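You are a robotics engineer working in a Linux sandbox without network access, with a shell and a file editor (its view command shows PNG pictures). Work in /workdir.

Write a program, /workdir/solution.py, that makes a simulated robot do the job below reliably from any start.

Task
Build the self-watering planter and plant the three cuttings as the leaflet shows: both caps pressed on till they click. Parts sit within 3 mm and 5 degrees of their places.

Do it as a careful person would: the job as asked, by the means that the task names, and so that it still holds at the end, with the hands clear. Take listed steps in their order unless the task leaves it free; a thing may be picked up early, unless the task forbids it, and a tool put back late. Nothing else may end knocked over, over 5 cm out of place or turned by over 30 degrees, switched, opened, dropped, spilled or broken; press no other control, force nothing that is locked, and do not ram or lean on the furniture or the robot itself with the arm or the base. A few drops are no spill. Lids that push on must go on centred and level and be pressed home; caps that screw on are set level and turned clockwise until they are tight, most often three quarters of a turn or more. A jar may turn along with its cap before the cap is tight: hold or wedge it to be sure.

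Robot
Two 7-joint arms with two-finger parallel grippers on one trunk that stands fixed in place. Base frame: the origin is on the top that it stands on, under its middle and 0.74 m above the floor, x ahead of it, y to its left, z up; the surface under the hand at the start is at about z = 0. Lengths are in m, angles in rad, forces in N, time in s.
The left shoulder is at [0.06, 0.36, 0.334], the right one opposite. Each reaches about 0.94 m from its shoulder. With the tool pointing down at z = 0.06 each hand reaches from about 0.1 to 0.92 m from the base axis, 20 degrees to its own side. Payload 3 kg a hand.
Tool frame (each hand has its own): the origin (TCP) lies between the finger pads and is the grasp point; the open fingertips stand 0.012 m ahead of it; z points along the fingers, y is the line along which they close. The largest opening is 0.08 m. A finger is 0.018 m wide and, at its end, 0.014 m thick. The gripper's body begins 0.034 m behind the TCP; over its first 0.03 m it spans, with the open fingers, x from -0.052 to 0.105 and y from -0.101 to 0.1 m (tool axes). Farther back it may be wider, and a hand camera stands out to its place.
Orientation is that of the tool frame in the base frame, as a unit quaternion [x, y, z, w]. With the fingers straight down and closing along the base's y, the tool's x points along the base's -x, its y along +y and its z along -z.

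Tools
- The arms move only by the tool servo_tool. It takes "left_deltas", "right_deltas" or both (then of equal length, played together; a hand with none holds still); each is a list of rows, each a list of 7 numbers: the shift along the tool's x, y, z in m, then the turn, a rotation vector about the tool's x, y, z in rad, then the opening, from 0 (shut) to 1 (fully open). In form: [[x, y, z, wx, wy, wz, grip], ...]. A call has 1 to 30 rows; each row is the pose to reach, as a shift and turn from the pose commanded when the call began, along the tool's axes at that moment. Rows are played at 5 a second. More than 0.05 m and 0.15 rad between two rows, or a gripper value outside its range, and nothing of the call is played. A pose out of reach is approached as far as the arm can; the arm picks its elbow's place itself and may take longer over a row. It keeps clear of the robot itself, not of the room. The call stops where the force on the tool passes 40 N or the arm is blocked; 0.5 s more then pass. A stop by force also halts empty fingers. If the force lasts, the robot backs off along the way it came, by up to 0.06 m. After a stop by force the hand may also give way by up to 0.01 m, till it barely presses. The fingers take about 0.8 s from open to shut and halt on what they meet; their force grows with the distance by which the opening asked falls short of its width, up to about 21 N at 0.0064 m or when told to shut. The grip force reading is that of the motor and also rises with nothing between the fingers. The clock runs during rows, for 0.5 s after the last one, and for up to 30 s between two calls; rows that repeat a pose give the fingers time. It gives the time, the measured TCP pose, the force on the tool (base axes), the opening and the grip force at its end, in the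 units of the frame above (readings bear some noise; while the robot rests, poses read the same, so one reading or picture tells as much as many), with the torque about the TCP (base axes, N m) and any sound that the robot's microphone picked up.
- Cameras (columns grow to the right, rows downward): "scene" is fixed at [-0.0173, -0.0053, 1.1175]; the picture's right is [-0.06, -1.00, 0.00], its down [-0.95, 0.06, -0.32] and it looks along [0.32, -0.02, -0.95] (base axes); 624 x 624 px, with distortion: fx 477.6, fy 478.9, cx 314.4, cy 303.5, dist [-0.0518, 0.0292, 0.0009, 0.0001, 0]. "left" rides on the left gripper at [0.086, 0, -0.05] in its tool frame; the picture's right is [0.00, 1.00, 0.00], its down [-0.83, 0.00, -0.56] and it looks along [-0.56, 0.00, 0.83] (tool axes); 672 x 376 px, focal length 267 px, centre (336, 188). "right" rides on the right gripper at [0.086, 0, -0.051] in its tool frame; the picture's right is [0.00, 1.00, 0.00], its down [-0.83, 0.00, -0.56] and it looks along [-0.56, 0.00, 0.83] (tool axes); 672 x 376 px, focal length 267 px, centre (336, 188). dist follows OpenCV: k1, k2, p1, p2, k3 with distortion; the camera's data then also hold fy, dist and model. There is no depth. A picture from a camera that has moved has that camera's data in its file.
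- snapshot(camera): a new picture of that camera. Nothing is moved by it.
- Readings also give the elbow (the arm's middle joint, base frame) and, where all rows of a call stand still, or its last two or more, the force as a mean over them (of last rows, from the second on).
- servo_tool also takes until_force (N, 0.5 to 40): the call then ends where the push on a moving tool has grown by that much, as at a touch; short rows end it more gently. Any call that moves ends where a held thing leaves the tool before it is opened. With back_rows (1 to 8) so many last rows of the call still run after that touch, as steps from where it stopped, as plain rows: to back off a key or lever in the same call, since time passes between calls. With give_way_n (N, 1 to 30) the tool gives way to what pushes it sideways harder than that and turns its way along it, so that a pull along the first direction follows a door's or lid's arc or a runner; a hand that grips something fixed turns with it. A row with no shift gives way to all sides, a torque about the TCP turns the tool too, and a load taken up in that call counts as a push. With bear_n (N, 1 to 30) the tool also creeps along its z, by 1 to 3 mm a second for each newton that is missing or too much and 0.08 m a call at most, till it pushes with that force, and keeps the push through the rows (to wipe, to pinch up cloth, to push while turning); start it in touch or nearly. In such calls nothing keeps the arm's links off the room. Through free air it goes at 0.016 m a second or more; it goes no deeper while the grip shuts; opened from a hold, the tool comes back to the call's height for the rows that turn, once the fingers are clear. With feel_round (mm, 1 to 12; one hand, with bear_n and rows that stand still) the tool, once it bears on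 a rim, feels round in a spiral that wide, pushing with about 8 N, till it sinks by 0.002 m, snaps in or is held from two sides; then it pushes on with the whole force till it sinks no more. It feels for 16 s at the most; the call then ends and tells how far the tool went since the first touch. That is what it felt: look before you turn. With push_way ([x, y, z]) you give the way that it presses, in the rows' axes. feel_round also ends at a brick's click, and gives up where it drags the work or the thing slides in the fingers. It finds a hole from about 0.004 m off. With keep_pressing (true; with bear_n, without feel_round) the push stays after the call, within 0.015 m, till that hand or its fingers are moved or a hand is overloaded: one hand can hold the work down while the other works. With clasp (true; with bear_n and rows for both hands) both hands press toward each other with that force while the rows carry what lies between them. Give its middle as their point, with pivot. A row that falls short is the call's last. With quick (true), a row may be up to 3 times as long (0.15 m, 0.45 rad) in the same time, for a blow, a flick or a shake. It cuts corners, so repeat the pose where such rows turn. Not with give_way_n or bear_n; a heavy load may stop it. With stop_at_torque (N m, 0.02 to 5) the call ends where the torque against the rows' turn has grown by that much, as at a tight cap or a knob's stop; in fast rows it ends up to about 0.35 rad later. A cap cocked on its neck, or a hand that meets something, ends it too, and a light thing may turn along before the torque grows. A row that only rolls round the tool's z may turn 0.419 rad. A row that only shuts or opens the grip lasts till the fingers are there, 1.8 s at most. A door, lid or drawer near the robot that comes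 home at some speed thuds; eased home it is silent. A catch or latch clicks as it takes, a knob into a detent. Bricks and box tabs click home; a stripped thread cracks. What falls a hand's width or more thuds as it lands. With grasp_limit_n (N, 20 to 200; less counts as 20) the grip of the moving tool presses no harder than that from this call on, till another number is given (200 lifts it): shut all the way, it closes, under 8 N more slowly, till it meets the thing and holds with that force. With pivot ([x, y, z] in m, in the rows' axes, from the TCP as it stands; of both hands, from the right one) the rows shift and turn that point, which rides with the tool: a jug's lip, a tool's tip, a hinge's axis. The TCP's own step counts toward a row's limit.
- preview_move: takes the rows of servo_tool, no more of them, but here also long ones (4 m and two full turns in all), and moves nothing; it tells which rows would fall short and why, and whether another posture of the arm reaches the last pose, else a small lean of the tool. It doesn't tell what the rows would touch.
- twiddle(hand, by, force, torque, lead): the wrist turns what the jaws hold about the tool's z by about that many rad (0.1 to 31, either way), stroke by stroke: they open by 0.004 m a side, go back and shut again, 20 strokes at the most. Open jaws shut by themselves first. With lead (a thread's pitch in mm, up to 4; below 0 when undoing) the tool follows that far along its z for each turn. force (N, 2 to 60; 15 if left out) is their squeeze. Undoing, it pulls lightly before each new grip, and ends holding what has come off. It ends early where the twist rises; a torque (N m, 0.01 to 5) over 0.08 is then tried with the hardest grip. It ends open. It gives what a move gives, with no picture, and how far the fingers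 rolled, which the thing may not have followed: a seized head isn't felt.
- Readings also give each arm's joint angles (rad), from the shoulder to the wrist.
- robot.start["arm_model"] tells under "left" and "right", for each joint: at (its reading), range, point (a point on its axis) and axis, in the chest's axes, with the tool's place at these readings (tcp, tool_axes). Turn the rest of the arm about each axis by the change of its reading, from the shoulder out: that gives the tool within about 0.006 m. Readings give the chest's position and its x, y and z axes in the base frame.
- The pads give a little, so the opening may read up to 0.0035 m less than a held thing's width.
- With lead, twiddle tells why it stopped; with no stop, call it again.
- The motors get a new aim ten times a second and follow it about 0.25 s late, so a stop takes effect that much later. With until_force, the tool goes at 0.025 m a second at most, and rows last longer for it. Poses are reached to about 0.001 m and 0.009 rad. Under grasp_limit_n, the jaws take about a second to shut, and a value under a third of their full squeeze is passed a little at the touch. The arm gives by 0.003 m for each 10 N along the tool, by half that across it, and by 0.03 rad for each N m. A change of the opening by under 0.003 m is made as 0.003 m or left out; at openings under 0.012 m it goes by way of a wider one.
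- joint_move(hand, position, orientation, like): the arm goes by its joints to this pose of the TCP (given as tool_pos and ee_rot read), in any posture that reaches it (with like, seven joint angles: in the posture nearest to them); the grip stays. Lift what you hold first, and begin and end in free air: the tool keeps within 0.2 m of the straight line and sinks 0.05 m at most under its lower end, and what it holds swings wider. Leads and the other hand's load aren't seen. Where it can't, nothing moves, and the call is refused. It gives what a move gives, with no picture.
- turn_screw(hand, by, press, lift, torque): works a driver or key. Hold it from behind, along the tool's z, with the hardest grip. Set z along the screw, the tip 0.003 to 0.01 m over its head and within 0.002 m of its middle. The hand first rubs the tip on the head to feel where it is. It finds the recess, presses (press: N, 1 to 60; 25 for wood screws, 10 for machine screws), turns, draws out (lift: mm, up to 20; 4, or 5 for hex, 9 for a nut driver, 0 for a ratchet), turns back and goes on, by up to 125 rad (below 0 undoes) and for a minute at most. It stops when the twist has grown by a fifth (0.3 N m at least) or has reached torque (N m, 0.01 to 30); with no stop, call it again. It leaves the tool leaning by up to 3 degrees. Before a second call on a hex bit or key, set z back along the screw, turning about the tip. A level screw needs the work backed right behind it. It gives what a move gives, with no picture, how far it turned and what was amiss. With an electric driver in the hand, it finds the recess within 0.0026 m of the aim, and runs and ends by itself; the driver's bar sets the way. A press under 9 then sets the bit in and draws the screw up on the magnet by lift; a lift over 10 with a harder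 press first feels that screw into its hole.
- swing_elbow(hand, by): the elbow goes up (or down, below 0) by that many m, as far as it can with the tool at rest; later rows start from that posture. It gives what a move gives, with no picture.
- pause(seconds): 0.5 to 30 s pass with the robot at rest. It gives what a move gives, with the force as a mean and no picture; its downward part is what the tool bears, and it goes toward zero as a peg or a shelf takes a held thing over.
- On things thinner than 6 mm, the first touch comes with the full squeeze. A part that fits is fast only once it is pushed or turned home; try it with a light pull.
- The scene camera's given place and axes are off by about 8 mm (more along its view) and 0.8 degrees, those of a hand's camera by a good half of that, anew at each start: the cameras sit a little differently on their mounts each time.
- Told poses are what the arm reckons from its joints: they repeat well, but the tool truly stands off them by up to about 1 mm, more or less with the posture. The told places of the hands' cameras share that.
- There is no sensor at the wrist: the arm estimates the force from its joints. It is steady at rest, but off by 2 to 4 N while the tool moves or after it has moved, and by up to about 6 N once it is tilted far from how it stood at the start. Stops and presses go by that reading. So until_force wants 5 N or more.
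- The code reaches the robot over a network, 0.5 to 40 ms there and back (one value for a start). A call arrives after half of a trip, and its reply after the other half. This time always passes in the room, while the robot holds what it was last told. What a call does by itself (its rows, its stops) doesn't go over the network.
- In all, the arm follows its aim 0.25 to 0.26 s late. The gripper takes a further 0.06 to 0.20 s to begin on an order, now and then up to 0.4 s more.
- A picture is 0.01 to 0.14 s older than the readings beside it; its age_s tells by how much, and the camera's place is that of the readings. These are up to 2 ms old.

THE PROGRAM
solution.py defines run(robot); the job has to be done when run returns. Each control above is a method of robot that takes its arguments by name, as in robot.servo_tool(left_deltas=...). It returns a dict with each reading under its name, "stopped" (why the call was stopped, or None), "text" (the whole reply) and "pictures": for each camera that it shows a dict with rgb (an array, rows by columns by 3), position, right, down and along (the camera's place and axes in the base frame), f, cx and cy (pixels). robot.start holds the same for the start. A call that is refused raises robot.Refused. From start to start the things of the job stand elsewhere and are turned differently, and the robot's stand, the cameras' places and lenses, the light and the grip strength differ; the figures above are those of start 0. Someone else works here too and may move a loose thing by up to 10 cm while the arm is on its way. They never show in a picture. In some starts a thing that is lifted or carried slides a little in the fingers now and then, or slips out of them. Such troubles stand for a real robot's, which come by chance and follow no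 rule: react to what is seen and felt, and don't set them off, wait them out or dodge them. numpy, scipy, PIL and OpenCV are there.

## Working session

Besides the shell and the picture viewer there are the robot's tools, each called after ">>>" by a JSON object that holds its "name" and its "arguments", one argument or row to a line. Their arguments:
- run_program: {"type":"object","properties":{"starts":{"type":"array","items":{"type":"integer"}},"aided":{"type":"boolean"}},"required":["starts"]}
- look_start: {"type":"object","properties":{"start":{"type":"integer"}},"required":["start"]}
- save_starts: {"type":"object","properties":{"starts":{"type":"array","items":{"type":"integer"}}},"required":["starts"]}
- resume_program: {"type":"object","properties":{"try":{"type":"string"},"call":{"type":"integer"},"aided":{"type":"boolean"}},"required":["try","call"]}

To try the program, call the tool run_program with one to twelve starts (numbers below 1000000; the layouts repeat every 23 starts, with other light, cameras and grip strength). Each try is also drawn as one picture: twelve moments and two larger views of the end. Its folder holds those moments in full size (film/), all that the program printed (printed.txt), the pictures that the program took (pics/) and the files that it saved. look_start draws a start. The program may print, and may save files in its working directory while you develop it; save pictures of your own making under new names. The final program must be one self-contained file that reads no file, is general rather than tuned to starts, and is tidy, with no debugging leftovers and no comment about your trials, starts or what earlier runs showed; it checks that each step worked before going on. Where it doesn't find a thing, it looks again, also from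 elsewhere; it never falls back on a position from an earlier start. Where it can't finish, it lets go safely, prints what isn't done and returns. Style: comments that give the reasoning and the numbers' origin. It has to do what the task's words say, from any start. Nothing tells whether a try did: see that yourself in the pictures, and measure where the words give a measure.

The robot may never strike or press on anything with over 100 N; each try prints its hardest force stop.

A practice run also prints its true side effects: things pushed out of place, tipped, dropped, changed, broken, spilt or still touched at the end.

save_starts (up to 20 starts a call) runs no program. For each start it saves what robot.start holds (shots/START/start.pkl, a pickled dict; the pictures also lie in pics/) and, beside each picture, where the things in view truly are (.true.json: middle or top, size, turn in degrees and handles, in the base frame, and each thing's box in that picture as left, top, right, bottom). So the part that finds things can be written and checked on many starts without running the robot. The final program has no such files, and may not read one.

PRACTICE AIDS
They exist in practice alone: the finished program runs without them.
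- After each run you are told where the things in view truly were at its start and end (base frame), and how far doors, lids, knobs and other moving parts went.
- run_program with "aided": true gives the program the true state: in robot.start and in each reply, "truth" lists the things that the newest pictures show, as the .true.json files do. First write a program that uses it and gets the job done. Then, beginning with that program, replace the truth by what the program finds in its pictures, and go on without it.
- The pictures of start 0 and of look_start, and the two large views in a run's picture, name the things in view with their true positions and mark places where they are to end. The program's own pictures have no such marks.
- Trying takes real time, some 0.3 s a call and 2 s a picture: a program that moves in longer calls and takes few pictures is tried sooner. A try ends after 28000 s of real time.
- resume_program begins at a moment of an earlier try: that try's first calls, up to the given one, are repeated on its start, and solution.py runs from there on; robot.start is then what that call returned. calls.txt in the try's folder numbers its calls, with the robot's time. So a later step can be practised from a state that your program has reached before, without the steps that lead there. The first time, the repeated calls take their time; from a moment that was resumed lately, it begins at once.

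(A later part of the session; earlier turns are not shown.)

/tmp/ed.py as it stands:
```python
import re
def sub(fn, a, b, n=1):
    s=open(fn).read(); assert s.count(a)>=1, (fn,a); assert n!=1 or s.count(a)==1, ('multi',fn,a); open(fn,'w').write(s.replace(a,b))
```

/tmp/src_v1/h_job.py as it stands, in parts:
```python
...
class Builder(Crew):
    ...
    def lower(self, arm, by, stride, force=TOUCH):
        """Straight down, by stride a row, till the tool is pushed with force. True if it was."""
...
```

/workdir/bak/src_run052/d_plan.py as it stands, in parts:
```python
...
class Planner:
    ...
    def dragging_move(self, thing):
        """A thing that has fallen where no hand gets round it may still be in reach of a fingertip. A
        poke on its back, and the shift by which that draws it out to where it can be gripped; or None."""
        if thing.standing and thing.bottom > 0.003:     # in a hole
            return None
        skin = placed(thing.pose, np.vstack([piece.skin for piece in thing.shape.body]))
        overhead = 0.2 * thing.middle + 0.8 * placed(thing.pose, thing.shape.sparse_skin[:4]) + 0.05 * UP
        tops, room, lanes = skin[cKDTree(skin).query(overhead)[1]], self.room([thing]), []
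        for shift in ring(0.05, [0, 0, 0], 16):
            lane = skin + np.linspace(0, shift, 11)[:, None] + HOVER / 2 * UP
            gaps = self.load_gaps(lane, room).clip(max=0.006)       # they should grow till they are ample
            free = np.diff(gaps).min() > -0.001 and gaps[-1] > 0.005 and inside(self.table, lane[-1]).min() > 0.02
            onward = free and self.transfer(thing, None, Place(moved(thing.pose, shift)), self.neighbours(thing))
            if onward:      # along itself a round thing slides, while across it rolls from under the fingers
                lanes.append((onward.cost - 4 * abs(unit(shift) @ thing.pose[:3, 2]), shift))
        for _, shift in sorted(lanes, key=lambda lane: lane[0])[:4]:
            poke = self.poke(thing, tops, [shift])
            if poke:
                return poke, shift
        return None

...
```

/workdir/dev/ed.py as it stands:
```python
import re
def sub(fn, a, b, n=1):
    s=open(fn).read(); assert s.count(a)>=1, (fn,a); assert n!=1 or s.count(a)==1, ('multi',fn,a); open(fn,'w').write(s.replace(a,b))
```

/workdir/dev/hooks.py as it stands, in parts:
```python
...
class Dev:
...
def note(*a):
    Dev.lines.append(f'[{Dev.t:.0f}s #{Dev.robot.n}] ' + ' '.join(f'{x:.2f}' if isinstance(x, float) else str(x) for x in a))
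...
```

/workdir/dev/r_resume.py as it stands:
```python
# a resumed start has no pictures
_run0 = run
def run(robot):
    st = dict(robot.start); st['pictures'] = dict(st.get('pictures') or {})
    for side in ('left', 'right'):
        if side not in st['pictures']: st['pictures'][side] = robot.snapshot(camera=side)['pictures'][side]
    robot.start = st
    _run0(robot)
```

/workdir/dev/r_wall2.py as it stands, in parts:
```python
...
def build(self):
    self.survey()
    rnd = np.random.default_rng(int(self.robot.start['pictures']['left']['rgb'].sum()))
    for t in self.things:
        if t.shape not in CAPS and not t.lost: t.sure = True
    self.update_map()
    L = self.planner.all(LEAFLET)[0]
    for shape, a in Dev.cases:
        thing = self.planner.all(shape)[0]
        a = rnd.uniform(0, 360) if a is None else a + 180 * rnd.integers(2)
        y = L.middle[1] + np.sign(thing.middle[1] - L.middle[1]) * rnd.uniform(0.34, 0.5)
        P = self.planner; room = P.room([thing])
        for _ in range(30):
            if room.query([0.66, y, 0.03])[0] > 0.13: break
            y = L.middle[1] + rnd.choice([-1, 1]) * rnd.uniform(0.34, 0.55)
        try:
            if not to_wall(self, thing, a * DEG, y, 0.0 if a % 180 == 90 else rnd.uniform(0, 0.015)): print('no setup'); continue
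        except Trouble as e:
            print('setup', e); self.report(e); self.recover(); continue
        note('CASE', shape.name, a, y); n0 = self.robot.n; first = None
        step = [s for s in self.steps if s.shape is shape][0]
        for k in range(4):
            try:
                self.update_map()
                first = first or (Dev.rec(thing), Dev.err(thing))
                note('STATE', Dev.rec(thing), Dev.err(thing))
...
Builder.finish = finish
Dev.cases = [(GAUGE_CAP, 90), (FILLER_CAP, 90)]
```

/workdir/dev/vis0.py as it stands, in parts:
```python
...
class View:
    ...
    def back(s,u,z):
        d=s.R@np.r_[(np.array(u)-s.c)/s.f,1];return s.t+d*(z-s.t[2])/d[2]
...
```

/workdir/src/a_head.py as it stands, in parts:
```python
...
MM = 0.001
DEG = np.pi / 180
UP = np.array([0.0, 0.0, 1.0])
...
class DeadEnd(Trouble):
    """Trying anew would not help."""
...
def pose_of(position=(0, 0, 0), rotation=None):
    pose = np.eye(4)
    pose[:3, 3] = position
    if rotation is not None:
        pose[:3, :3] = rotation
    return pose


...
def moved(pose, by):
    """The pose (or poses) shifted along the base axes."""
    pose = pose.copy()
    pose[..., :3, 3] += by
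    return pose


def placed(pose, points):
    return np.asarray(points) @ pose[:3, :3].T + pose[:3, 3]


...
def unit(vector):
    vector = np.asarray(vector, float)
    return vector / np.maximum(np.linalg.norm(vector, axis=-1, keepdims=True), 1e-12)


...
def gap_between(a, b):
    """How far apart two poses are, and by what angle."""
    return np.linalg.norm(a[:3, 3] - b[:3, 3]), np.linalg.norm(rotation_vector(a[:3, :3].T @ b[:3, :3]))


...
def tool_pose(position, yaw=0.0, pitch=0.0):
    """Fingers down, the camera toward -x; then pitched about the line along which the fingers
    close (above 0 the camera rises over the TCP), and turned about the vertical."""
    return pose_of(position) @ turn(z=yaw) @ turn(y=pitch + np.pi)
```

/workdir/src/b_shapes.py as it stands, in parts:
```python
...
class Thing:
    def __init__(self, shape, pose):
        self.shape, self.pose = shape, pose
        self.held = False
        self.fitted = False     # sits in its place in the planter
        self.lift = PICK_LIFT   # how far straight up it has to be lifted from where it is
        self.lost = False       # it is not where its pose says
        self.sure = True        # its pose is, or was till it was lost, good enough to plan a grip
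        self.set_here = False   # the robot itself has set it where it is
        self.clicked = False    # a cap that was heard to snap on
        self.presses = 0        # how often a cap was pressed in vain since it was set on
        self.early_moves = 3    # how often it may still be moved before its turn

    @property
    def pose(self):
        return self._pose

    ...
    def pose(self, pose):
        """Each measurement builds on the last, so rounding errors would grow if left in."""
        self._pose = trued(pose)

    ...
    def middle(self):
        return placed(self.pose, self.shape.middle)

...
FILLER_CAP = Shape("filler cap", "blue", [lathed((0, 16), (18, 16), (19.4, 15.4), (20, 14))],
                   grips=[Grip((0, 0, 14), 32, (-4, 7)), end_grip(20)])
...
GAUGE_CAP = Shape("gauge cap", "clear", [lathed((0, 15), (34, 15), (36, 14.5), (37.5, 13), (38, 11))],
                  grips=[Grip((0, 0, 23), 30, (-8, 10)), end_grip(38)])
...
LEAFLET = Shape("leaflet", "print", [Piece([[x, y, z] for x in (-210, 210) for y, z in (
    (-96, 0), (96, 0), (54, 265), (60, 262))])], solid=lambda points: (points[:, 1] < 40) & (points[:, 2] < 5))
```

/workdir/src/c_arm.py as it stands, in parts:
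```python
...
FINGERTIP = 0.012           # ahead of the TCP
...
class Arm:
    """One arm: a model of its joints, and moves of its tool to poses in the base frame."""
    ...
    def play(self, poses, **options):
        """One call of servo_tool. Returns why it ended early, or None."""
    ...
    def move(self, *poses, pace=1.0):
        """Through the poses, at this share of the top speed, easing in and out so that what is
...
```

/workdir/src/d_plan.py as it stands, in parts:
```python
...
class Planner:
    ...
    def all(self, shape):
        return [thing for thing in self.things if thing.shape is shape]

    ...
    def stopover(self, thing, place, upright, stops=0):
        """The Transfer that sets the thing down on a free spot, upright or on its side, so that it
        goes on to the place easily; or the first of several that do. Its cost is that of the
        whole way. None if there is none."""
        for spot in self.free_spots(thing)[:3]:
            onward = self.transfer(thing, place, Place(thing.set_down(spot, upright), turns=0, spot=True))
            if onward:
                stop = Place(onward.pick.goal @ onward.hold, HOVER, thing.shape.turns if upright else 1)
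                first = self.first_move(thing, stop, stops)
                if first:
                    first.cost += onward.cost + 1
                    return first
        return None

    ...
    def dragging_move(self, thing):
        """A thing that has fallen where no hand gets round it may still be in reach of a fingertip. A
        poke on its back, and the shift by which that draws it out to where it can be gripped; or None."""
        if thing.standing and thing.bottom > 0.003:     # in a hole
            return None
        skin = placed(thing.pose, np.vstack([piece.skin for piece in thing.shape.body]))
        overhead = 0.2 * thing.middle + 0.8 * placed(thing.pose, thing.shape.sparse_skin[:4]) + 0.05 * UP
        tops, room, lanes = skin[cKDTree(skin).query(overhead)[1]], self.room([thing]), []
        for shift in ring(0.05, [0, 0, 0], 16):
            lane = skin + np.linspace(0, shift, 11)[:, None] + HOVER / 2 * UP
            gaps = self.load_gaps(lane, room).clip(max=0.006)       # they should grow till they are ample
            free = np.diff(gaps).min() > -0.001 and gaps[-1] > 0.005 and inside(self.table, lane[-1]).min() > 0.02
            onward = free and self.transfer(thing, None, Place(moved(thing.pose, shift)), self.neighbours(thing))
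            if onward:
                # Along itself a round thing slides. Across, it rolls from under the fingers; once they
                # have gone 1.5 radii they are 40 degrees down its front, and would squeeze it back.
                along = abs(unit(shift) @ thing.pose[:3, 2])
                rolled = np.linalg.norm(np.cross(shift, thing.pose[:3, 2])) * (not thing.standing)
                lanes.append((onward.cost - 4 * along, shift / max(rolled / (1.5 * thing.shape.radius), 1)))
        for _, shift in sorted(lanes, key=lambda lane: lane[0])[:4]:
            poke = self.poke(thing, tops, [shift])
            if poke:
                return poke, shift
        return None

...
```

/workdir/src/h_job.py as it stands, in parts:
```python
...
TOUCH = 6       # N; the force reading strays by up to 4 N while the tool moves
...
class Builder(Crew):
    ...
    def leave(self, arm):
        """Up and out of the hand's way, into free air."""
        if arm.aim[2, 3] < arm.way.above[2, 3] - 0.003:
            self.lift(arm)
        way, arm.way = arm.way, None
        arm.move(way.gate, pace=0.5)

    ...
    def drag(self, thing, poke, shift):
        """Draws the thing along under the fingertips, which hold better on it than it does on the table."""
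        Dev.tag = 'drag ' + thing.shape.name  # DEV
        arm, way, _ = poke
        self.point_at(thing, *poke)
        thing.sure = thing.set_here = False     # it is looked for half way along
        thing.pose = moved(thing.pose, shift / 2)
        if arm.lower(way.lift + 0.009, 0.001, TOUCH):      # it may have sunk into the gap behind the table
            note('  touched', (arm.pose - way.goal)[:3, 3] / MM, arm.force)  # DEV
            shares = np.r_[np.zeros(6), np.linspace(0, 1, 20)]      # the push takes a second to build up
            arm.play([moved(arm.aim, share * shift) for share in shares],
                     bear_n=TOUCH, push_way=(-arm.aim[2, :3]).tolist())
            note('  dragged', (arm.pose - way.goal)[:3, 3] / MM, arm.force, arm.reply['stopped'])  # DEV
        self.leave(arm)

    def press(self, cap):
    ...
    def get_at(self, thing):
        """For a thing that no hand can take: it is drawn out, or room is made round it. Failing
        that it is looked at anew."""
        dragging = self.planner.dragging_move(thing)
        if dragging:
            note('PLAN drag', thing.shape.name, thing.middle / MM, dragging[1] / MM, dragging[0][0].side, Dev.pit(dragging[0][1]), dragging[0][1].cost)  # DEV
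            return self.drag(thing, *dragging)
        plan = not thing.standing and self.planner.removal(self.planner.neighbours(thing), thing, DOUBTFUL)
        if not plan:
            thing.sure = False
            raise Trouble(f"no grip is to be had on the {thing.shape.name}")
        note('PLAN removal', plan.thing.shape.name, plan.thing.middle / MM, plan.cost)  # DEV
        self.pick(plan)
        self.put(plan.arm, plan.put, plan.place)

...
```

```bash
cd /workdir; head -30 dev/t_wall2.py dev/t_wall3.py dev/t_wall4.py dev/t_wall5.py | cut -c1-220; ./py - <<'E'
import sys; sys.path.insert(0,'dev')
from ed import sub
sub('src/d_plan.py','''            if onward:
                # Along itself a round thing slides. Across, it rolls from under the fingers; once they
                # have gone 1.5 radii they are 40 degrees down its front, and would squeeze it back.
                along = abs(unit(shift) @ thing.pose[:3, 2])
                rolled = np.linalg.norm(np.cross(shift, thing.pose[:3, 2])) * (not thing.standing)
                lanes.append((onward.cost - 4 * along, shift / max(rolled / (1.5 * thing.shape.radius), 1)))
''','''            if onward:      # along itself a round thing slides, while across it rolls from under the fingers
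                lanes.append((onward.cost - 4 * abs(unit(shift) @ thing.pose[:3, 2]), shift))
''')
sub('src/d_plan.py','''        if thing.standing and thing.bottom > 0.003:     # in a hole
            return None
        skin''','''        if thing.standing and thing.bottom > 0.003:     # in a hole
            return None
        skin''')
sub('src/h_job.py','''        if arm.lower(way.lift + 0.009, 0.001, TOUCH):      # it may have sunk into the gap behind the table
            note('  touched', (arm.pose - way.goal)[:3, 3] / MM, arm.force)  # DEV
            shares = np.r_[np.zeros(6), np.linspace(0, 1, 20)]      # the push takes a second to build up
            arm.play([moved(arm.aim, share * shift) for share in shares],
                     bear_n=TOUCH, push_way=(-arm.aim[2, :3]).tolist())
            note('  dragged', (arm.pose - way.goal)[:3, 3] / MM, arm.force, arm.reply['stopped'])  # DEV
        self.leave(arm)
''','''        touched = arm.lower(way.lift + 0.009, 0.001, TOUCH)     # it may have sunk into the gap behind the table
        note('  touched', touched, (arm.pose - way.goal)[:3, 3] / MM, arm.force)  # DEV
        if touched and not thing.standing and abs(unit(shift) @ thing.pose[:3, 2]) < 0.5:
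            # It will roll. Fingers that kept on bearing would go down its front and squeeze it back,
            # so they stay at one height, at which the arm's give makes 5 to 10 N.
            pressed = moved(arm.aim, -0.0015 * UP)
            arm.move(pressed, pace=0.05)
            note('  pressed', (arm.pose - way.goal)[:3, 3] / MM, arm.force)  # DEV
            arm.move(moved(pressed, shift), pace=0.1)
        elif touched:
            shares = np.r_[np.zeros(6), np.linspace(0, 1, 20)]      # the push takes a second to build up
            arm.play([moved(arm.aim, share * shift) for share in shares],
                     bear_n=TOUCH, push_way=(-arm.aim[2, :3]).tolist())
        note('  dragged', (arm.pose - way.goal)[:3, 3] / MM, arm.force, arm.reply['stopped'])  # DEV
        self.leave(arm)
''')
sub('src/h_job.py','''        dragging = self.planner.dragging_move(thing)
        if dragging:
''','''        if not thing.drags:
            raise DeadEnd(f"the {thing.shape.name} does not come out to where it can be gripped")
        dragging = self.planner.dragging_move(thing)
        if dragging:
            thing.drags -= 1
''')
sub('src/b_shapes.py','''        self.early_moves = 3    # how often it may still be moved before its turn
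''','''        self.early_moves = 3    # how often it may still be moved before its turn
        self.drags = 10         # how often it may still be dragged
''')
sub('dev/r_wall2.py','''        try:
            if not to_wall''','''        y = 0.43
        try:
            if not to_wall''')
sub('dev/r_wall2.py',"Dev.cases = [(GAUGE_CAP, 90), (FILLER_CAP, 90)]","Dev.cases = [(FILLER_CAP, 90)]")
sub('dev/r_wall2.py',"    L = self.planner.all(LEAFLET)[0]\n    for shape","    L = self.planner.all(LEAFLET)[0]\n    if L.middle[1] > -0.185: Dev.cases = [(GAUGE_CAP, 90)]\n    for shape")
E
grep -n "ROW_SHIFT\b" src/*.py | head -3; ./build dev/r_wall2.py dev/r_run.py
```

```text
==> dev/t_wall2.py <==
from rv import *
V,A,T=run_views((55,3),err=True)
print([(v.n,v.tag) for v in V if v.n>140][:30])
cap=[t for t in T if t.shape is GAUGE_CAP]; print([(t.middle/MM,tilt_of(t.pose)/DEG) for t in cap]); 
print([r for r in pickle.load(open(rundir((55,3))+'/dev.pkl','rb'))['truth'] if r['name']=='gauge cap'][-1])
c=cap[-1]; ims=[]
for v in V:
    if v.n>149 and v.frames(c.middle[None])[0]:
        p=v.pixels(c.middle).astype(int); im=cv2.copyMakeBorder(v.rgb,40,40,40,40,0)[p[1]:p[1]+80,p[0]:p[0]+80]
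        im=cv2.resize(im,None,fx=3,fy=3,interpolation=cv2.INTER_CUBIC)[...,::-1].copy(); cv2.putText(im,f'{v.n} {(v.pose[:3,3]/MM).round()}',(2,12),0,.4,(0,255,255)); ims.append(im)
while len(ims)%6: ims.append(ims[0]*0)
cv2.imwrite('/tmp/a.png',np.vstack([np.hstack(ims[i:i+6]) for i in range(0,len(ims),6)]))

==> dev/t_wall3.py <==
from rv import *
import re
V,A,T=run_views((55,3),err=True); c=[t for t in T if t.shape is GAUGE_CAP][-1]
for v in V:
    if v.n in (159,163,167,203,216,240,381,402):
        P=placed(c.pose,GAUGE_CAP.probes); px=v.pixels(P)[None]
        t=v.sample(v.tones,px)[0]; w=v.sample(v.tones,v.pixels(P+[0,.06,0])[None])[0]
        print(v.n,'cap',np.median(t,0).round(3),t.std(0).round(3),'wall',np.median(w,0).round(3),'clear',v.sample(v.likeness('clear'),px).mean().round(2),'room',v.sample(v.likeness('room'),px).mean().round(2))
np.set_printoptions(precision=3)
for D in sorted(glob.glob('/workdir/runs/0[3-5]*/dev.pkl'))[8::4]:
    m=re.search(r'(\d+)_start(\d+)',D);run=(int(m[1]),int(m[2]))
    V,A,_=run_views(run,['survey']);out=[];tb=table_edges(V);yt=tb[:,1].mean();x=.75 if run[1]%23==9 else .8
    for side in A:
        ts=[]
        for v in V:
            if v.arm.side!=side: continue
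            P=np.array([[x,yt+s*y,z] for s in(-1,1) for y in np.arange(.4,.62,.01) for z in (-.01,0.0,.01,.03)])
            P=P[v.sees(P)]
            if len(P): ts.append(v.sample(v.tones,v.pixels(P)[None])[0])
        if ts: ts=np.vstack(ts); out+=[np.median(ts,0),ts.std(0)]
    print(run,*out,flush=True)

==> dev/t_wall4.py <==
from rv import *
from t_drop import table_of
run=(55,3);V,A,T=run_views(run,err=True);c=[t for t in T if t.shape is GAUGE_CAP][-1]
tb=np.array([[-.064,-.747],[.776,.549]]);rnd=np.random.default_rng(0)
for lo,hi,area in ((150,167,np.array([[.34,.03],[.82,.48]])),(168,240,tb+[[-.04],[.04]]),(241,339,tb+[[-.04],[.04]]),(340,402,tb+[[-.04],[.04]])):
    W=[v for v in V if lo<=v.n<=hi];things=[t for t in W[-1].things if t.shape is not GAUGE_CAP];t0=time.time()
    f=find(GAUGE_CAP,W,things,tb,area,rnd)
    e=Evidence(W,'clear',things,tb,area,.15)
    print(len(W),f and (f.middle/MM).round(1),'true merit',e.merits(moved(c.pose,.002*UP)[None],GAUGE_CAP.probes,GAUGE_CAP.halo),' '.join('%.2f/%.2f@%d,%d,%d/%d'%l for l in sorted(find.log,reverse=True)[:4]),f'{time.time

==> dev/t_wall5.py <==
from rv import *
run=(55,3);V,A,T=run_views(run,err=True);c=[t for t in T if t.shape is GAUGE_CAP][-1]
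tb=np.array([[-.064,-.747],[.776,.549]]);rows=[]
for v in V:
    if v.n in (159,163,167,216,240,381,402):
        things=[t for t in v.things if t.shape is not GAUGE_CAP]
        d,b,bo=v.backdrop(things,tb,'clear');l=v.likeness('clear');p=v.pixels(c.middle).astype(int)
        ims=[v.rgb[...,::-1]]+[np.dstack([(x*255).clip(0,255).astype(np.uint8)]*3) for x in (l,b,.5+.5*(l-b),(v.tones[...,1]+.15)/.2,bo*1.)]
        rows.append(np.vstack([cv2.resize(cv2.copyMakeBorder(np.ascontiguousarray(im),45,45,45,45,0)[p[1]:p[1]+90,p[0]:p[0]+90],None,fx=2,fy=2,interpolation=cv2.INTER_NEAREST) for im in ims]))
cv2.imwrite('/tmp/a.png',np.hstack(rows))
src/c_arm.py:8:ROW_SHIFT, ROW_TURN, ROWS_PER_CALL = 0.048, 0.14, 30    # just inside servo_tool's limits
src/c_arm.py:173:        lengths = [max(*np.divide(gap_between(a, b), (ROW_SHIFT, ROW_TURN)), 1e-9) for a, b in zip(knots, knots[1:])]
2843 solution.py
```

>>> {"name": "run_program", "arguments": {
  "starts": [3,17],
  "aided": true
}}

```text
start 3: the program ran to its end; ended at 161 s after 110 calls; force stops 0; side effects: none; picture: runs/058_start3/film.png
truly, at the start (base frame, m): planter deck middle [0.37, 0.185, 0.018], turned -2.0 degrees; wick middle [0.459, -0.273, 0.018], turned 166.0 degrees; inner pot middle [0.167, 0.059, 0.02], turned -14.0 degrees; wick middle [0.432, -0.141, 0.018], turned 103.0 degrees; inner pot middle [0.443, -0.043, 0.02], turned 143.0 degrees; pothos cutting middle [0.445, -0.642, 0.06], turned 14.0 degrees; wick middle [0.157, -0.269, 0.018], turned -14.0 degrees; inner pot middle [0.113, -0.129, 0.02], turned -88.0 degrees; pothos cutting middle [0.509, -0.451, 0.06], turned -9.0 degrees; gauge tube middle [0.201, -0.135, 0.048], turned -95.0 degrees; cane arch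 middle [0.415, -0.382, 0.092], turned -90.0 degrees; cane arch middle [0.415, -0.507, 0.092], turned -90.0 degrees; filler cap middle [0.282, 0.373, 0.01], turned 20.0 degrees; gauge cap middle [0.507, 0.305, 0.015], turned -46.0 degrees; leaflet middle [0.639, -0.195, 0.133], turned -92.0 degrees; parts board middle [0.33, -0.445, 0.015], turned -90.0 degrees
truly, at the end (base frame, m): planter deck middle [0.37, 0.185, 0.018], turned -2.0 degrees; inner pot middle [0.167, 0.059, 0.02], turned -14.0 degrees; pothos cutting middle [0.196, -0.54, 0.06], turned -3.0 degrees; wick middle [0.432, -0.141, 0.018], turned 103.0 degrees; inner pot middle [0.443, -0.043, 0.02], turned 143.0 degrees; pothos cutting middle [0.445, -0.642, 0.06], turned 14.0 degrees; wick middle [0.157, -0.269, 0.018], turned -14.0 degrees; inner pot middle [0.113, -0.129, 0.02], turned -88.0 degrees; pothos cutting middle [0.509, -0.451, 0.06], turned -9.0 degrees; gauge tube middle [0.201, -0.135, 0.048], turned -95.0 degrees; gauge float middle [0.235, -0.49, 0.058], turned -90.0 degrees; cane arch middle [0.415, -0.382, 0.092], turned -90.0 degrees; cane arch middle [0.415, -0.507, 0.092], turned -90.0 degrees; filler cap middle [0.282, 0.373, 0.01], turned 20.0 degrees; gauge cap middle [0.507, 0.305, 0.015], turned -46.0 degrees; planter trough middle [0.295, -0.1, 0.03], turned -90.0 degrees
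no setup

start 17: the program ran to its end; ended at 885 s after 554 calls; force stops 0; side effects: none; picture: runs/058_start17/film.png
truly, at the start (base frame, m): planter deck middle [0.478, 0.175, 0.018], turned 4.0 degrees; wick middle [0.495, -0.199, 0.018], turned -27.0 degrees; inner pot middle [0.138, 0.0, 0.02], turned -128.0 degrees; pothos cutting middle [0.537, -0.5, 0.06], turned 146.0 degrees; wick middle [0.528, -0.172, 0.018], turned 89.0 degrees; inner pot middle [0.42, -0.162, 0.02], turned -7.0 degrees; pothos cutting middle [0.327, -0.635, 0.06], turned 171.0 degrees; inner pot middle [0.11, -0.16, 0.02], turned -131.0 degrees; pothos cutting middle [0.485, -0.327, 0.06], turned 29.0 degrees; gauge float middle [0.235, -0.49, 0.058], turned -90.0 degrees; cane arch middle [0.415, -0.382, 0.092], turned -90.0 degrees; cane arch middle [0.415, -0.507, 0.092], turned -90.0 degrees; filler cap middle [0.409, 0.291, 0.01], turned 36.0 degrees; gauge cap middle [0.136, 0.168, 0.015], turned 60.0 degrees; leaflet middle [0.661, -0.176, 0.133], turned -89.0 degrees; parts board middle [0.33, -0.445, 0.015], turned -90.0 degrees
truly, at the end (base frame, m): planter deck middle [0.478, 0.175, 0.018], turned 4.0 degrees; wick middle [0.495, -0.199, 0.018], turned -27.0 degrees; inner pot middle [0.138, 0.0, 0.02], turned -128.0 degrees; pothos cutting middle [0.537, -0.5, 0.06], turned 146.0 degrees; wick middle [0.528, -0.172, 0.018], turned 89.0 degrees; inner pot middle [0.42, -0.162, 0.02], turned -7.0 degrees; pothos cutting middle [0.327, -0.635, 0.06], turned 171.0 degrees; inner pot middle [0.11, -0.16, 0.02], turned -131.0 degrees; pothos cutting middle [0.485, -0.327, 0.06], turned 29.0 degrees; gauge float middle [0.235, -0.49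, 0.058], turned -90.0 degrees; cane arch middle [0.415, -0.382, 0.092], turned -90.0 degrees; cane arch middle [0.415, -0.507, 0.092], turned -90.0 degrees; filler cap middle [0.409, 0.291, 0.01], turned 36.0 degrees; gauge cap middle [0.785, 0.428, 0.013], turned -180.0 degrees
FAILED gauge cap (([0.785, 0.429, 0.013], [-0.003, 0.03], 90, -180.0), '[-0.6 -1.1  2.2] tilt 90.9/90')
```

```bash
cd /workdir; for s in 17; do echo == $s; grep -n "CASE\|STATE\|PLAN\|touched\|pressed\|dragged\|TROUBLE\|setup\|found\|width\|cpu" runs/058_start$s/log.txt | cut -c1-220; done; grep -n "servo_tool" runs/058_start17/calls.txt | sed -n 1,3p | cut -c1-300
```

```text
== 17
81:[180s #121] setup [715. 430.   0.]
89:[209s #136]   width 37.40
106:[266s #169] CASE gauge cap 90 0.43
167:[431s #291] STATE ([0.785, 0.429, 0.013], [-0.003, 0.03], 90, -180.0) [-0.6 -1.1  2.2] tilt 90.9/90
168:[431s #291] PLAN drag gauge cap [784.4 427.9  15.2] [-46.2  19.1   0. ] left p66y165 4.42
172:[474s #303]   touched True [ 0.3  1.  -3.5] [-2.1  2.3  0.8]
173:[475s #304]   pressed [ 0.6  1.3 -3.6] [-2.5  2.1  3.7]
174:[478s #305]   dragged [-45.9  20.7  -4.9] [-0.5  1.4  0.8] None
205:[588s #387] STATE ([0.785, 0.429, 0.013], [-0.004, 0.03], 90, -180.0) [-0.5 -0.8  2.1] tilt 90.3/90
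206:[588s #387] PLAN drag gauge cap [784.5 428.2  15.1] [-46.2  19.1   0. ] left p66y165 6.43
209:[632s #400]   touched True [ 0.9  1.8 -3.2] [0.3 2.4 0.7]
210:[633s #401]   pressed [ 1.   1.8 -3.2] [-0.2  2.1  2.9]
211:[636s #402]   dragged [-46.1  20.5  -5.1] [-2.3  2.5  1.1] None
243:[732s #475] STATE ([0.785, 0.429, 0.013], [-0.004, 0.031], 90, -180.0) [-0.6 -0.2  2.3] tilt 91.1/90
244:[732s #475] PLAN drag gauge cap [784.4 428.8  15.3] [-46.2  19.1   0. ] left p66y165 8.36
248:[774s #487]   touched True [ 0.   0.  -3.7] [-0.9  0.8  1. ]
249:[776s #488]   pressed [-0.5  0.8 -3.9] [-1.4  1.6  4.6]
250:[779s #489]   dragged [-46.4  19.8  -5. ] [-2.2  1.3  0.2] None
279:[843s #543] STATE ([0.786, 0.429, 0.013], [-0.005, 0.031], 90, -180.0) [-1.4  0.8  2.4] tilt 88.9/90
280:[843s #543] PLAN drag gauge cap [784.6 429.8  15.4] [-46.2 -19.1   0. ] left p66y165 10.81
283:[878s #550]   touched True [ 0.4  0.2 -2.9] [-0.6  1.   0.8]
284:[879s #551]   pressed [-0.3 -0.2 -3. ] [0.6 2.9 3.7]
285:[882s #552]   dragged [-46.2 -19.   -4.7] [ 0.1  1.5 -0.2] None
286:[885s #554] cpu 239.17 MB 352
2:2 2.2 s servo_tool
6:6 9.5 s servo_tool
9:9 11.9 s servo_tool
```

```bash
cd /workdir; sed -n 296,306p runs/058_start17/calls.txt | cut -c1-200; sed -n 1,75p src/c_arm.py; cat dev/hooks.py | head -90; cat build
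```

```text
296 461.7 s joint_move
297 463.4 s joint_move
298 465.2 s joint_move
299 466.6 s joint_move
300 467.7 s servo_tool
301 467.7 s snapshot
302 469.4 s servo_tool
303 473.5 s servo_tool
304 474.6 s servo_tool
305 477.7 s servo_tool
306 479.0 s servo_tool


# ----------------------------------------------------------------------------- the arms

FULL_OPENING = 0.08
FINGERTIP = 0.012           # ahead of the TCP
CAMERA_LEAN = 34.3 * DEG    # at this pitch of the tool its camera looks straight down
ROW_SHIFT, ROW_TURN, ROWS_PER_CALL = 0.048, 0.14, 30    # just inside servo_tool's limits
LONGEST_SWING = 0.9         # of a joint in one joint_move: the tool then strays little from a straight line


def hand_boxes(opening):
    """The hand as boxes in the tool frame (lows, highs): two fingertips, two finger roots, the
    body, the block on its back, the camera, its stalk and the handle on the wrist."""
    half = opening / 2 / MM
    boxes = np.array([
        [-9, half, -7, 9, half + 14, 12], [-9, -half - 14, -7, 9, -half, 12],
        [-11, half + 8, -34, 11, half + 26, -7], [-11, -half - 26, -34, 11, -half - 8, -7],
        [-20, -101, -112, 20, 101, -34], [-52, -17, -82, -20, 17, -44],
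        [73, -16, -83, 108, 16, -47], [20, -6, -98, 76, 6, -68],
        [-80, -80, -158, 0, 0, -110]]) * MM
    return boxes[:, :3], boxes[:, 3:]


def camera_pose(picture):
    """A camera's frame has x to the right, y down and z along its view."""
    return trued(pose_of(picture["position"], np.array([picture["right"], picture["down"], picture["along"]]).T))


class Arm:
    """One arm: a model of its joints, and moves of its tool to poses in the base frame."""

    # Radii of the balls that link_balls sets along the arm: shoulder (2), upper arm (2),
    # elbow (2), forearm (6), wrist (4).
    BALLS = np.array([65, 65, 60, 60, 60, 60, 60, 60, 45, 45, 50, 50, 55, 50, 50, 46]) * MM

    def __init__(self, robot, side):
        self.robot, self.side = robot, side
        model = robot.start["arm_model"][side]
        chest = pose_of(robot.start["chest position"], np.array(robot.start["chest axes"]).T)
        self.reference = np.array(model["at"])
        self.limits = np.array(model["range"])
        self.points = placed(chest, model["point"])
        self.axes = unit(np.array(model["axis"]) @ chest[:3, :3].T)
        self.crosses = np.cross(np.eye(3)[None], self.axes[:, None, :])
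        self.tool = trued(chest @ pose_of(model["tcp"], np.array(model["tool_axes"]).T))
        self.base = np.array([*self.points[0, :2], 0.0])
        self.snapped = False            # a cap has been heard to snap
        self.read(robot.start)
        self.aim = self.pose            # the pose last commanded: rows count from it
        self.opening = FULL_OPENING     # the opening last asked for
        self.mounts = []
        self.note_mount(robot.start["pictures"][side])
        self.camera_error = np.eye(4)   # from the camera's told pose to its true one
        self.gains = np.ones(3, np.float32)     # even out the camera's brightness and colour cast
        self.way = None                 # the Way that the hand is on; None in free air
        self.load = self.grip = self.origin = None      # the held thing, its Grip, the Place it came from
        self.hold = np.eye(4)           # the held thing's pose in the tool frame

    # -- model

    def forward(self, joints):
        """Tool poses, and the joints' points and axes, for rows of joint angles."""
        joints = np.atleast_2d(joints)
        rotation = np.tile(np.eye(3), (len(joints), 1, 1))
        shift = np.zeros((len(joints), 3))
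        points, axes = [], []
        for j, cross in enumerate(self.crosses):
            points.append(rotation @ self.points[j] + shift)
            axes.append(rotation @ self.axes[j])
            angle = (joints[:, j] - self.reference[j])[:, None, None]
            rotation = rotation @ (np.eye(3) + np.sin(angle) * cross
                                   + (1 - np.cos(angle)) * (cross @ cross))
            shift = points[-1] - rotation @ self.points[j]
        poses = np.tile(np.eye(4), (len(joints), 1, 1))


# ---- dev hooks
import pickle, time, traceback
np.set_printoptions(suppress=True, precision=1, linewidth=170)
class Dev:
    truth = []; views = []; lines = []; robot = None; tag = ''; last = None; t = 0
def note(*a):
    Dev.lines.append(f'[{Dev.t:.0f}s #{Dev.robot.n}] ' + ' '.join(f'{x:.2f}' if isinstance(x, float) else str(x) for x in a))
def absorb(reply):
    for t in reply.get('truth') or []:
        if t['name'] in NAMES:
            n = thing_of(t); n.rec = t
            Dev.truth = [o for o in Dev.truth if not (o.shape is n.shape and np.linalg.norm(o.middle - n.middle) < .012)] + [n]
class Spy:
    def __init__(s, r): s.r = r; s.start = r.start; s.Refused = r.Refused; s.n = 0; Dev.robot = s; absorb(r.start)
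    def __getattr__(s, name):
        def call(**k):
            s.n += 1
            if s.n > Dev.most_calls: raise RuntimeError('dev cap on calls')
            try: o = getattr(s.r, name)(**k)
            except s.r.Refused as e:
                note('REFUSED', name, str(e)[:160]); raise
            Dev.t = o.get('time_s', Dev.t)
            if name == 'snapshot': Dev.last = o; absorb(o)
            if o.get('stopped') and 'until_force' not in k: note('STOP', name, o['stopped'][:140])
            if name != 'preview_move' and 'out of reach' in o['text']: note('SHORT', o['text'][o['text'].index('out of reach') - 60:][:200].replace('\n', ' '))
            if 'heard' in o['text']: note('SOUND', name, o['text'][o['text'].index('heard'):][:80].replace('\n', ' '))
            Dev.calls.append((s.n, name, {a: b for a, b in k.items() if 'deltas' not in a}, [o.get(x + y) for x in ('left', 'right') for y in ('_joint angles', '_force', '_tool_pos')]))
            return o
        return call
_view_init = View.__init__
def _spy_view(self, arm, picture, balls, held=None):
    _view_init(self, arm, picture, balls, held)
    self.n = Dev.robot.n; self.truth = Dev.last.get('truth')
    Dev.views.append(dict(n=self.n, side=arm.side, pic={k: v for k, v in picture.items() if k != 'rgb'}, pose=arm.pose.copy(), width=arm.width, balls=balls.astype(np.float32), truth=self.truth, tag=Dev.tag,
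                          held=held and held.shape.name, hold=arm.hold.copy(), mount=arm.mount.copy(), err=arm.camera_error.copy(), gains=arm.gains.copy(), things=[(t.shape.name, t.pose.copy(), t.fitted, t.held) for t in getattr(Dev, 'things', lambda: [])() if not t.lost]))
View.__init__ = _spy_view
def dump():
    pickle.dump(dict(calls=Dev.calls, views=Dev.views, noways=Dev.noways, truth=[t.rec for t in Dev.truth]), open('dev.pkl', 'wb'))
    open('log.txt', 'w').write('\n'.join(Dev.lines) + '\n')
def _near(thing):
    c = [thing_of(t) for t in (Dev.last.get('truth') or []) if NAMES.get(t['name']) is thing.shape]; r = [t for t in (Dev.last.get('truth') or []) if NAMES.get(t['name']) is thing.shape]
    if not c: return None, None
    k = int(np.argmin([np.linalg.norm(t.middle - thing.middle) for t in c])); return c[k], r[k]
def _err(thing):
    t, r = _near(thing)
    return None if t is None else f"{(thing.middle - t.middle) / MM} tilt {tilt_of(thing.pose) / DEG:.1f}/{r['tilt']}" + (f" yaw {yaw_of(thing.pose) / DEG:.1f}/{r['yaw']}" if thing.shape.turns else '')
def _rec(thing):
    t, r = _near(thing)
    return r and (r['centre'], r['foot_top_z'], r['tilt'], r['yaw'])
Dev.err = _err; Dev.rec = _rec
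Dev.pit = lambda w: f"p{np.degrees(np.arctan2(np.hypot(*w.goal[:2, 2]) * np.sign(w.goal[2, 0]), -w.goal[2, 2])):.0f}y{np.degrees(np.arctan2(-w.goal[0, 1], w.goal[1, 1])):.0f}"
Dev.top = lambda: ' '.join('%.2f/%.2f@%d,%d,%d/%d' % l for l in sorted(find.log, reverse=True)[:2])
def _noway(c, arm, joints):
    note('NOWAY', arm.side, arm.joints, joints); Dev.noways.append(dict(side=arm.side, goal=joints, joints=[a.joints for a in c.arms], width=arm.width, fence=c.planner.fence, hold=arm.hold, things=[(t.shape.name, t.pose.copy(), t.held) for t in c.things]))
Dev.noway = _noway; Dev.noways = []
import resource
Dev.mem = lambda: resource.getrusage(resource.RUSAGE_SELF).ru_maxrss // 1024
Dev.most_calls = 1700; Dev.most_troubles = 7; Dev.troubles = 0
def _trouble():
    Dev.troubles += 1
    if Dev.troubles > Dev.most_troubles: raise RuntimeError('dev cap on troubles')
Dev.trouble = _trouble
Dev.calls = []
#!/bin/bash
# ./build            final solution.py
# ./build dev/x.py   sources + dev hooks + that runner
cd /workdir
if [ -z "$1" ]; then cat src/*.py | sed '/# DEV$/d' > solution.py; else cat src/*.py dev/truth.py dev/hooks.py "$@" > solution.py; fi
python3 -c "import ast;ast.parse(open('solution.py').read())" && wc -l solution.py
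```

```bash
cd /workdir; cat > dev/r_probe3.py <<'E'
def run(robot):
    arm = Arm(robot, 'left'); arm.opening = 0
    def cap():
        o = robot.snapshot(camera='left'); t = [t for t in o.get('truth') or [] if t['name'] == 'gauge cap']
        return t and (t[0]['centre'], t[0]['yaw'])
    def edge(): return (placed(arm.pose, [0.009, 0, 0.012]) / MM)
    top = arm.aim; print('start', edge(), cap())
    for dx, extra, stroke in VARIANTS:
        arm.move(moved(top, [dx * MM, 0, 0]), pace=0.2)
        t = arm.lower(0.019, 0.001, TOUCH)
        print('VAR', dx, extra, t, edge(), arm.force, cap())
        p = moved(arm.aim, -extra * MM * UP); arm.move(p, pace=0.05)
        for k in range(0, stroke, 4):
            arm.move(moved(p, [-(k + 4) * MM, 0, 0]), pace=0.05); print('  ', edge(), arm.force, cap())
        arm.move(moved(arm.aim, 0.015 * UP), pace=0.2); c = cap(); print('  up', c)
        if c and c[0][0] < 0.78: return
VARIANTS = [(0, 1.5, 28), (4, 1.5, 28), (4, 3, 28)]
E
./build dev/r_probe3.py dev/r_resume.py
```

```text
2791 solution.py
```

>>> {"name": "resume_program", "arguments": {
  "try": "058_start17",
  "call": 302,
  "aided": true
}}

```text
start 17: the program ran to its end; ended at 521 s after 63 calls; force stops 0; side effects: none; picture: runs/059_start17/film.png
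truly, at the start (base frame, m): planter deck middle [0.478, 0.175, 0.018], turned 4.0 degrees; wick middle [0.495, -0.199, 0.018], turned -27.0 degrees; inner pot middle [0.138, 0.0, 0.02], turned -128.0 degrees; pothos cutting middle [0.537, -0.5, 0.06], turned 146.0 degrees; wick middle [0.528, -0.172, 0.018], turned 89.0 degrees; inner pot middle [0.42, -0.162, 0.02], turned -7.0 degrees; pothos cutting middle [0.327, -0.635, 0.06], turned 171.0 degrees; inner pot middle [0.11, -0.16, 0.02], turned -131.0 degrees; pothos cutting middle [0.485, -0.327, 0.06], turned 29.0 degrees; gauge float middle [0.235, -0.49, 0.058], turned -90.0 degrees; cane arch middle [0.415, -0.382, 0.092], turned -90.0 degrees; cane arch middle [0.415, -0.507, 0.092], turned -90.0 degrees; filler cap middle [0.409, 0.291, 0.01], turned 36.0 degrees; gauge cap middle [0.136, 0.168, 0.015], turned 60.0 degrees; leaflet middle [0.661, -0.176, 0.133], turned -89.0 degrees; parts board middle [0.33, -0.445, 0.015], turned -90.0 degrees
truly, at the end (base frame, m): planter deck middle [0.478, 0.175, 0.018], turned 4.0 degrees; wick middle [0.495, -0.199, 0.018], turned -27.0 degrees; inner pot middle [0.138, 0.0, 0.02], turned -128.0 degrees; pothos cutting middle [0.537, -0.5, 0.06], turned 146.0 degrees; wick middle [0.528, -0.172, 0.018], turned 89.0 degrees; inner pot middle [0.42, -0.162, 0.02], turned -7.0 degrees; pothos cutting middle [0.327, -0.635, 0.06], turned 171.0 degrees; inner pot middle [0.11, -0.16, 0.02], turned -131.0 degrees; pothos cutting middle [0.485, -0.327, 0.06], turned 29.0 degrees; gauge float middle [0.235, -0.49, 0.058], turned -90.0 degrees; cane arch middle [0.415, -0.382, 0.092], turned -90.0 degrees; cane arch middle [0.415, -0.507, 0.092], turned -90.0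 degrees; filler cap middle [0.409, 0.291, 0.01], turned 36.0 degrees; gauge cap middle [0.785, 0.429, 0.013], turned -180.0 degrees
start [788.2 445.7  56. ] ([0.785, 0.429, 0.013], -180.0)
VAR 0 1.5 True [788.3 445.7  43. ] [-1.7  2.1  0. ] ([0.785, 0.429, 0.013], 180.0)
   [783.6 446.4  41.3] [-0.3  1.5  0.5] ([0.785, 0.429, 0.013], -180.0)
   [780.4 445.9  41.3] [-1.5  1.4  1. ] ([0.785, 0.429, 0.013], -180.0)
   [775.9 446.7  41.5] [-1.9  1.9  0.3] ([0.785, 0.429, 0.013], -180.0)
   [772.2 445.8  41. ] [-2.   2.3  0.1] ([0.785, 0.429, 0.013], -180.0)
   [768.4 446.6  40.6] [-1.4  3.  -1.2] ([0.785, 0.429, 0.013], -180.0)
   [764.5 446.   41.6] [-0.8  3.  -0.6] ([0.785, 0.429, 0.013], -180.0)
   [760.7 446.3  41.3] [-1.9  2.5 -0.8] ([0.785, 0.429, 0.013], -180.0)
  up ([0.785, 0.429, 0.013], -180.0)
VAR 4 1.5 True [792.3 446.   43.4] [-0.6  2.1 -0.4] ([0.785, 0.429, 0.013], 180.0)
   [788.2 445.6  42.8] [-0.5  2.1  4.8] ([0.785, 0.429, 0.013], 180.0)
   [783.9 446.4  41.4] [-0.8  3.9  1. ] ([0.785, 0.429, 0.013], -180.0)
   [780.  446.1  41.8] [-1.6  2.   0.8] ([0.785, 0.429, 0.013], -180.0)
   [776.3 445.9  41.8] [-1.1  1.5 -1.7] ([0.785, 0.429, 0.013], -180.0)
   [772.1 446.   41.1] [-1.4  1.9  0.2] ([0.785, 0.429, 0.013], -180.0)
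   [767.9 447.   41.3] [-3.   2.5  0.5] ([0.785, 0.429, 0.013], -180.0)
   [764.3 446.   41. ] [-2.8  2.6  1. ] ([0.785, 0.429, 0.013], -180.0)
  up ([0.785, 0.429, 0.013], -180.0)
VAR 4 3 True [792.7 446.4  43.3] [-1.1  1.6  0.7] ([0.785, 0.429, 0.013], 180.0)
   [788.4 445.7  42.7] [-1.8  3.2  6.8] ([0.785, 0.429, 0.013], 180.0)
   [783.9 446.2  40.4] [-2.4  2.   2.6] ([0.785, 0.429, 0.013], 180.0)
   [780.2 446.1  39.6] [-1.4  2.5 -0.3] ([0.785, 0.429, 0.013], -180.0)
   [776.4 446.2  40.1] [-1.9  2.2 -0.8] ([0.785, 0.429, 0.013], -180.0)
   [771.9 446.1  39.4] [-1.7  2.3 -1.5] ([0.785, 0.429, 0.013], -180.0)
   [768.9 446.3  40.5] [-0.7  2.5 -1.3] ([0.785, 0.429, 0.013], -180.0)
   [764.9 446.1  40.3] [-1.8  0.1  0.1] ([0.785, 0.429, 0.013], -180.0)
  up ([0.785, 0.429, 0.013], -180.0)
```

```bash
cd /workdir; cat > dev/r_probe3.py <<'E'
def run(robot):
    arm = Arm(robot, 'left'); arm.opening = 0
    def cap():
        o = robot.snapshot(camera='left'); t = [t for t in o.get('truth') or [] if t['name'] == 'gauge cap']
        return t and (t[0]['centre'], t[0]['yaw'])
    def edge(): return (placed(arm.pose, [-0.009, 0, 0.012]) / MM)
    print('start', edge(), cap(), arm.pose[:3, :3].round(2).tolist())
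    for x, force, stroke in VARIANTS:
        top = tool_pose([x * MM, 0.429, 0.038], np.pi, 66 * DEG) @ pose_of([0.009, 0, -FINGERTIP])
        if gap_between(top, arm.aim)[1] > 0.5: print('bad', top); return
        arm.move(top, pace=0.2)
        t = arm.lower(0.019, 0.001, TOUCH)
        print('VAR', x, force, t, edge(), arm.force, cap())
        for k in range(0, stroke, 5):
            shares = np.r_[np.zeros(4), np.linspace(0, 1, 6)]
            arm.play([moved(arm.aim, share * np.array([-0.005, 0, 0])) for share in shares], bear_n=force, push_way=(-arm.aim[2, :3]).tolist(), keep_pressing=True)
            print('  ', edge(), arm.force, cap())
        arm.move(moved(arm.aim, 0.015 * UP), pace=0.2); c = cap(); print('  up', c)
        if c and c[0][0] < 0.78: return
VARIANTS = [(785, 6, 20), (789, 6, 20), (789, 14, 20)]
E
./build dev/r_probe3.py dev/r_resume.py; grep -n "def tool_pose" -A8 src/a_head.py
```

```text
2794 solution.py
137:def tool_pose(position, yaw=0.0, pitch=0.0):
138-    """Fingers down, the camera toward -x; then pitched about the line along which the fingers
139-    close (above 0 the camera rises over the TCP), and turned about the vertical."""
140-    return pose_of(position) @ turn(z=yaw) @ turn(y=pitch + np.pi)
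```

>>> {"name": "resume_program", "arguments": {
  "try": "058_start17",
  "call": 302,
  "aided": true
}}

```text
start 17: the program crashed; ended at 472 s after 4 calls; force stops 0; side effects: none; picture: runs/060_start17/film.png
truly, at the start (base frame, m): planter deck middle [0.478, 0.175, 0.018], turned 4.0 degrees; wick middle [0.495, -0.199, 0.018], turned -27.0 degrees; inner pot middle [0.138, 0.0, 0.02], turned -128.0 degrees; pothos cutting middle [0.537, -0.5, 0.06], turned 146.0 degrees; wick middle [0.528, -0.172, 0.018], turned 89.0 degrees; inner pot middle [0.42, -0.162, 0.02], turned -7.0 degrees; pothos cutting middle [0.327, -0.635, 0.06], turned 171.0 degrees; inner pot middle [0.11, -0.16, 0.02], turned -131.0 degrees; pothos cutting middle [0.485, -0.327, 0.06], turned 29.0 degrees; gauge float middle [0.235, -0.49, 0.058], turned -90.0 degrees; cane arch middle [0.415, -0.382, 0.092], turned -90.0 degrees; cane arch middle [0.415, -0.507, 0.092], turned -90.0 degrees; filler cap middle [0.409, 0.291, 0.01], turned 36.0 degrees; gauge cap middle [0.136, 0.168, 0.015], turned 60.0 degrees; leaflet middle [0.661, -0.176, 0.133], turned -89.0 degrees; parts board middle [0.33, -0.445, 0.015], turned -90.0 degrees
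truly, at the end (base frame, m): planter deck middle [0.478, 0.175, 0.018], turned 4.0 degrees; wick middle [0.495, -0.199, 0.018], turned -27.0 degrees; inner pot middle [0.138, 0.0, 0.02], turned -128.0 degrees; pothos cutting middle [0.537, -0.5, 0.06], turned 146.0 degrees; wick middle [0.528, -0.172, 0.018], turned 89.0 degrees; inner pot middle [0.42, -0.162, 0.02], turned -7.0 degrees; pothos cutting middle [0.327, -0.635, 0.06], turned 171.0 degrees; inner pot middle [0.11, -0.16, 0.02], turned -131.0 degrees; pothos cutting middle [0.485, -0.327, 0.06], turned 29.0 degrees; gauge float middle [0.235, -0.49, 0.058], turned -90.0 degrees; cane arch middle [0.415, -0.382, 0.092], turned -90.0 degrees; cane arch middle [0.415, -0.507, 0.092], turned -90.0 degrees; filler cap middle [0.409, 0.291, 0.01], turned 36.0 degrees; gauge cap middle [0.785, 0.429, 0.013], turned -180.0 degrees
start [781.1 447.6  39.6] ([0.785, 0.429, 0.013], -180.0) [[0.39, -0.26, 0.88], [-0.1, -0.97, -0.24], [0.91, 0.0, -0.41]]
Traceback (most recent call last):
  File "solution.py", line 2794, in run
    _run0(robot)
    ~~~~~^^^^^^^
  File "solution.py", line 2777, in run
    arm.move(top, pace=0.2)
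    ~~~~~~~~^^^^^^^^^^^^^^^
  File "solution.py", line 599, in move
    self.heed(self.play([between(knots[k], knots[k + 1], place - k) for k, place in zip(whole, places)]))
    ~~~~~~~~~^^^^^^^^^^^^^^^^^^^^^^^^^^^^^^^^^^^^^^^^^^^^^^^^^^^^^^^^^^^^^^^^^^^^^^^^^^^^^^^^^^^^^^^^^^^^
  File "solution.py", line 583, in heed
    raise Slip(self) if "left the tool" in stopped else Blocked(f"the {self.side} hand was stopped: {stopped}")
<run_path>.Blocked: the left hand was stopped: out of reach
```

```bash
cd /workdir; ./py - <<'E'
import sys; sys.path.insert(0,'dev')
from ed import sub
sub('dev/r_probe3.py',"np.pi, 66 * DEG)","165 * DEG, 66 * DEG)")
E
./build dev/r_probe3.py dev/r_resume.py
```

```text
2794 solution.py
```

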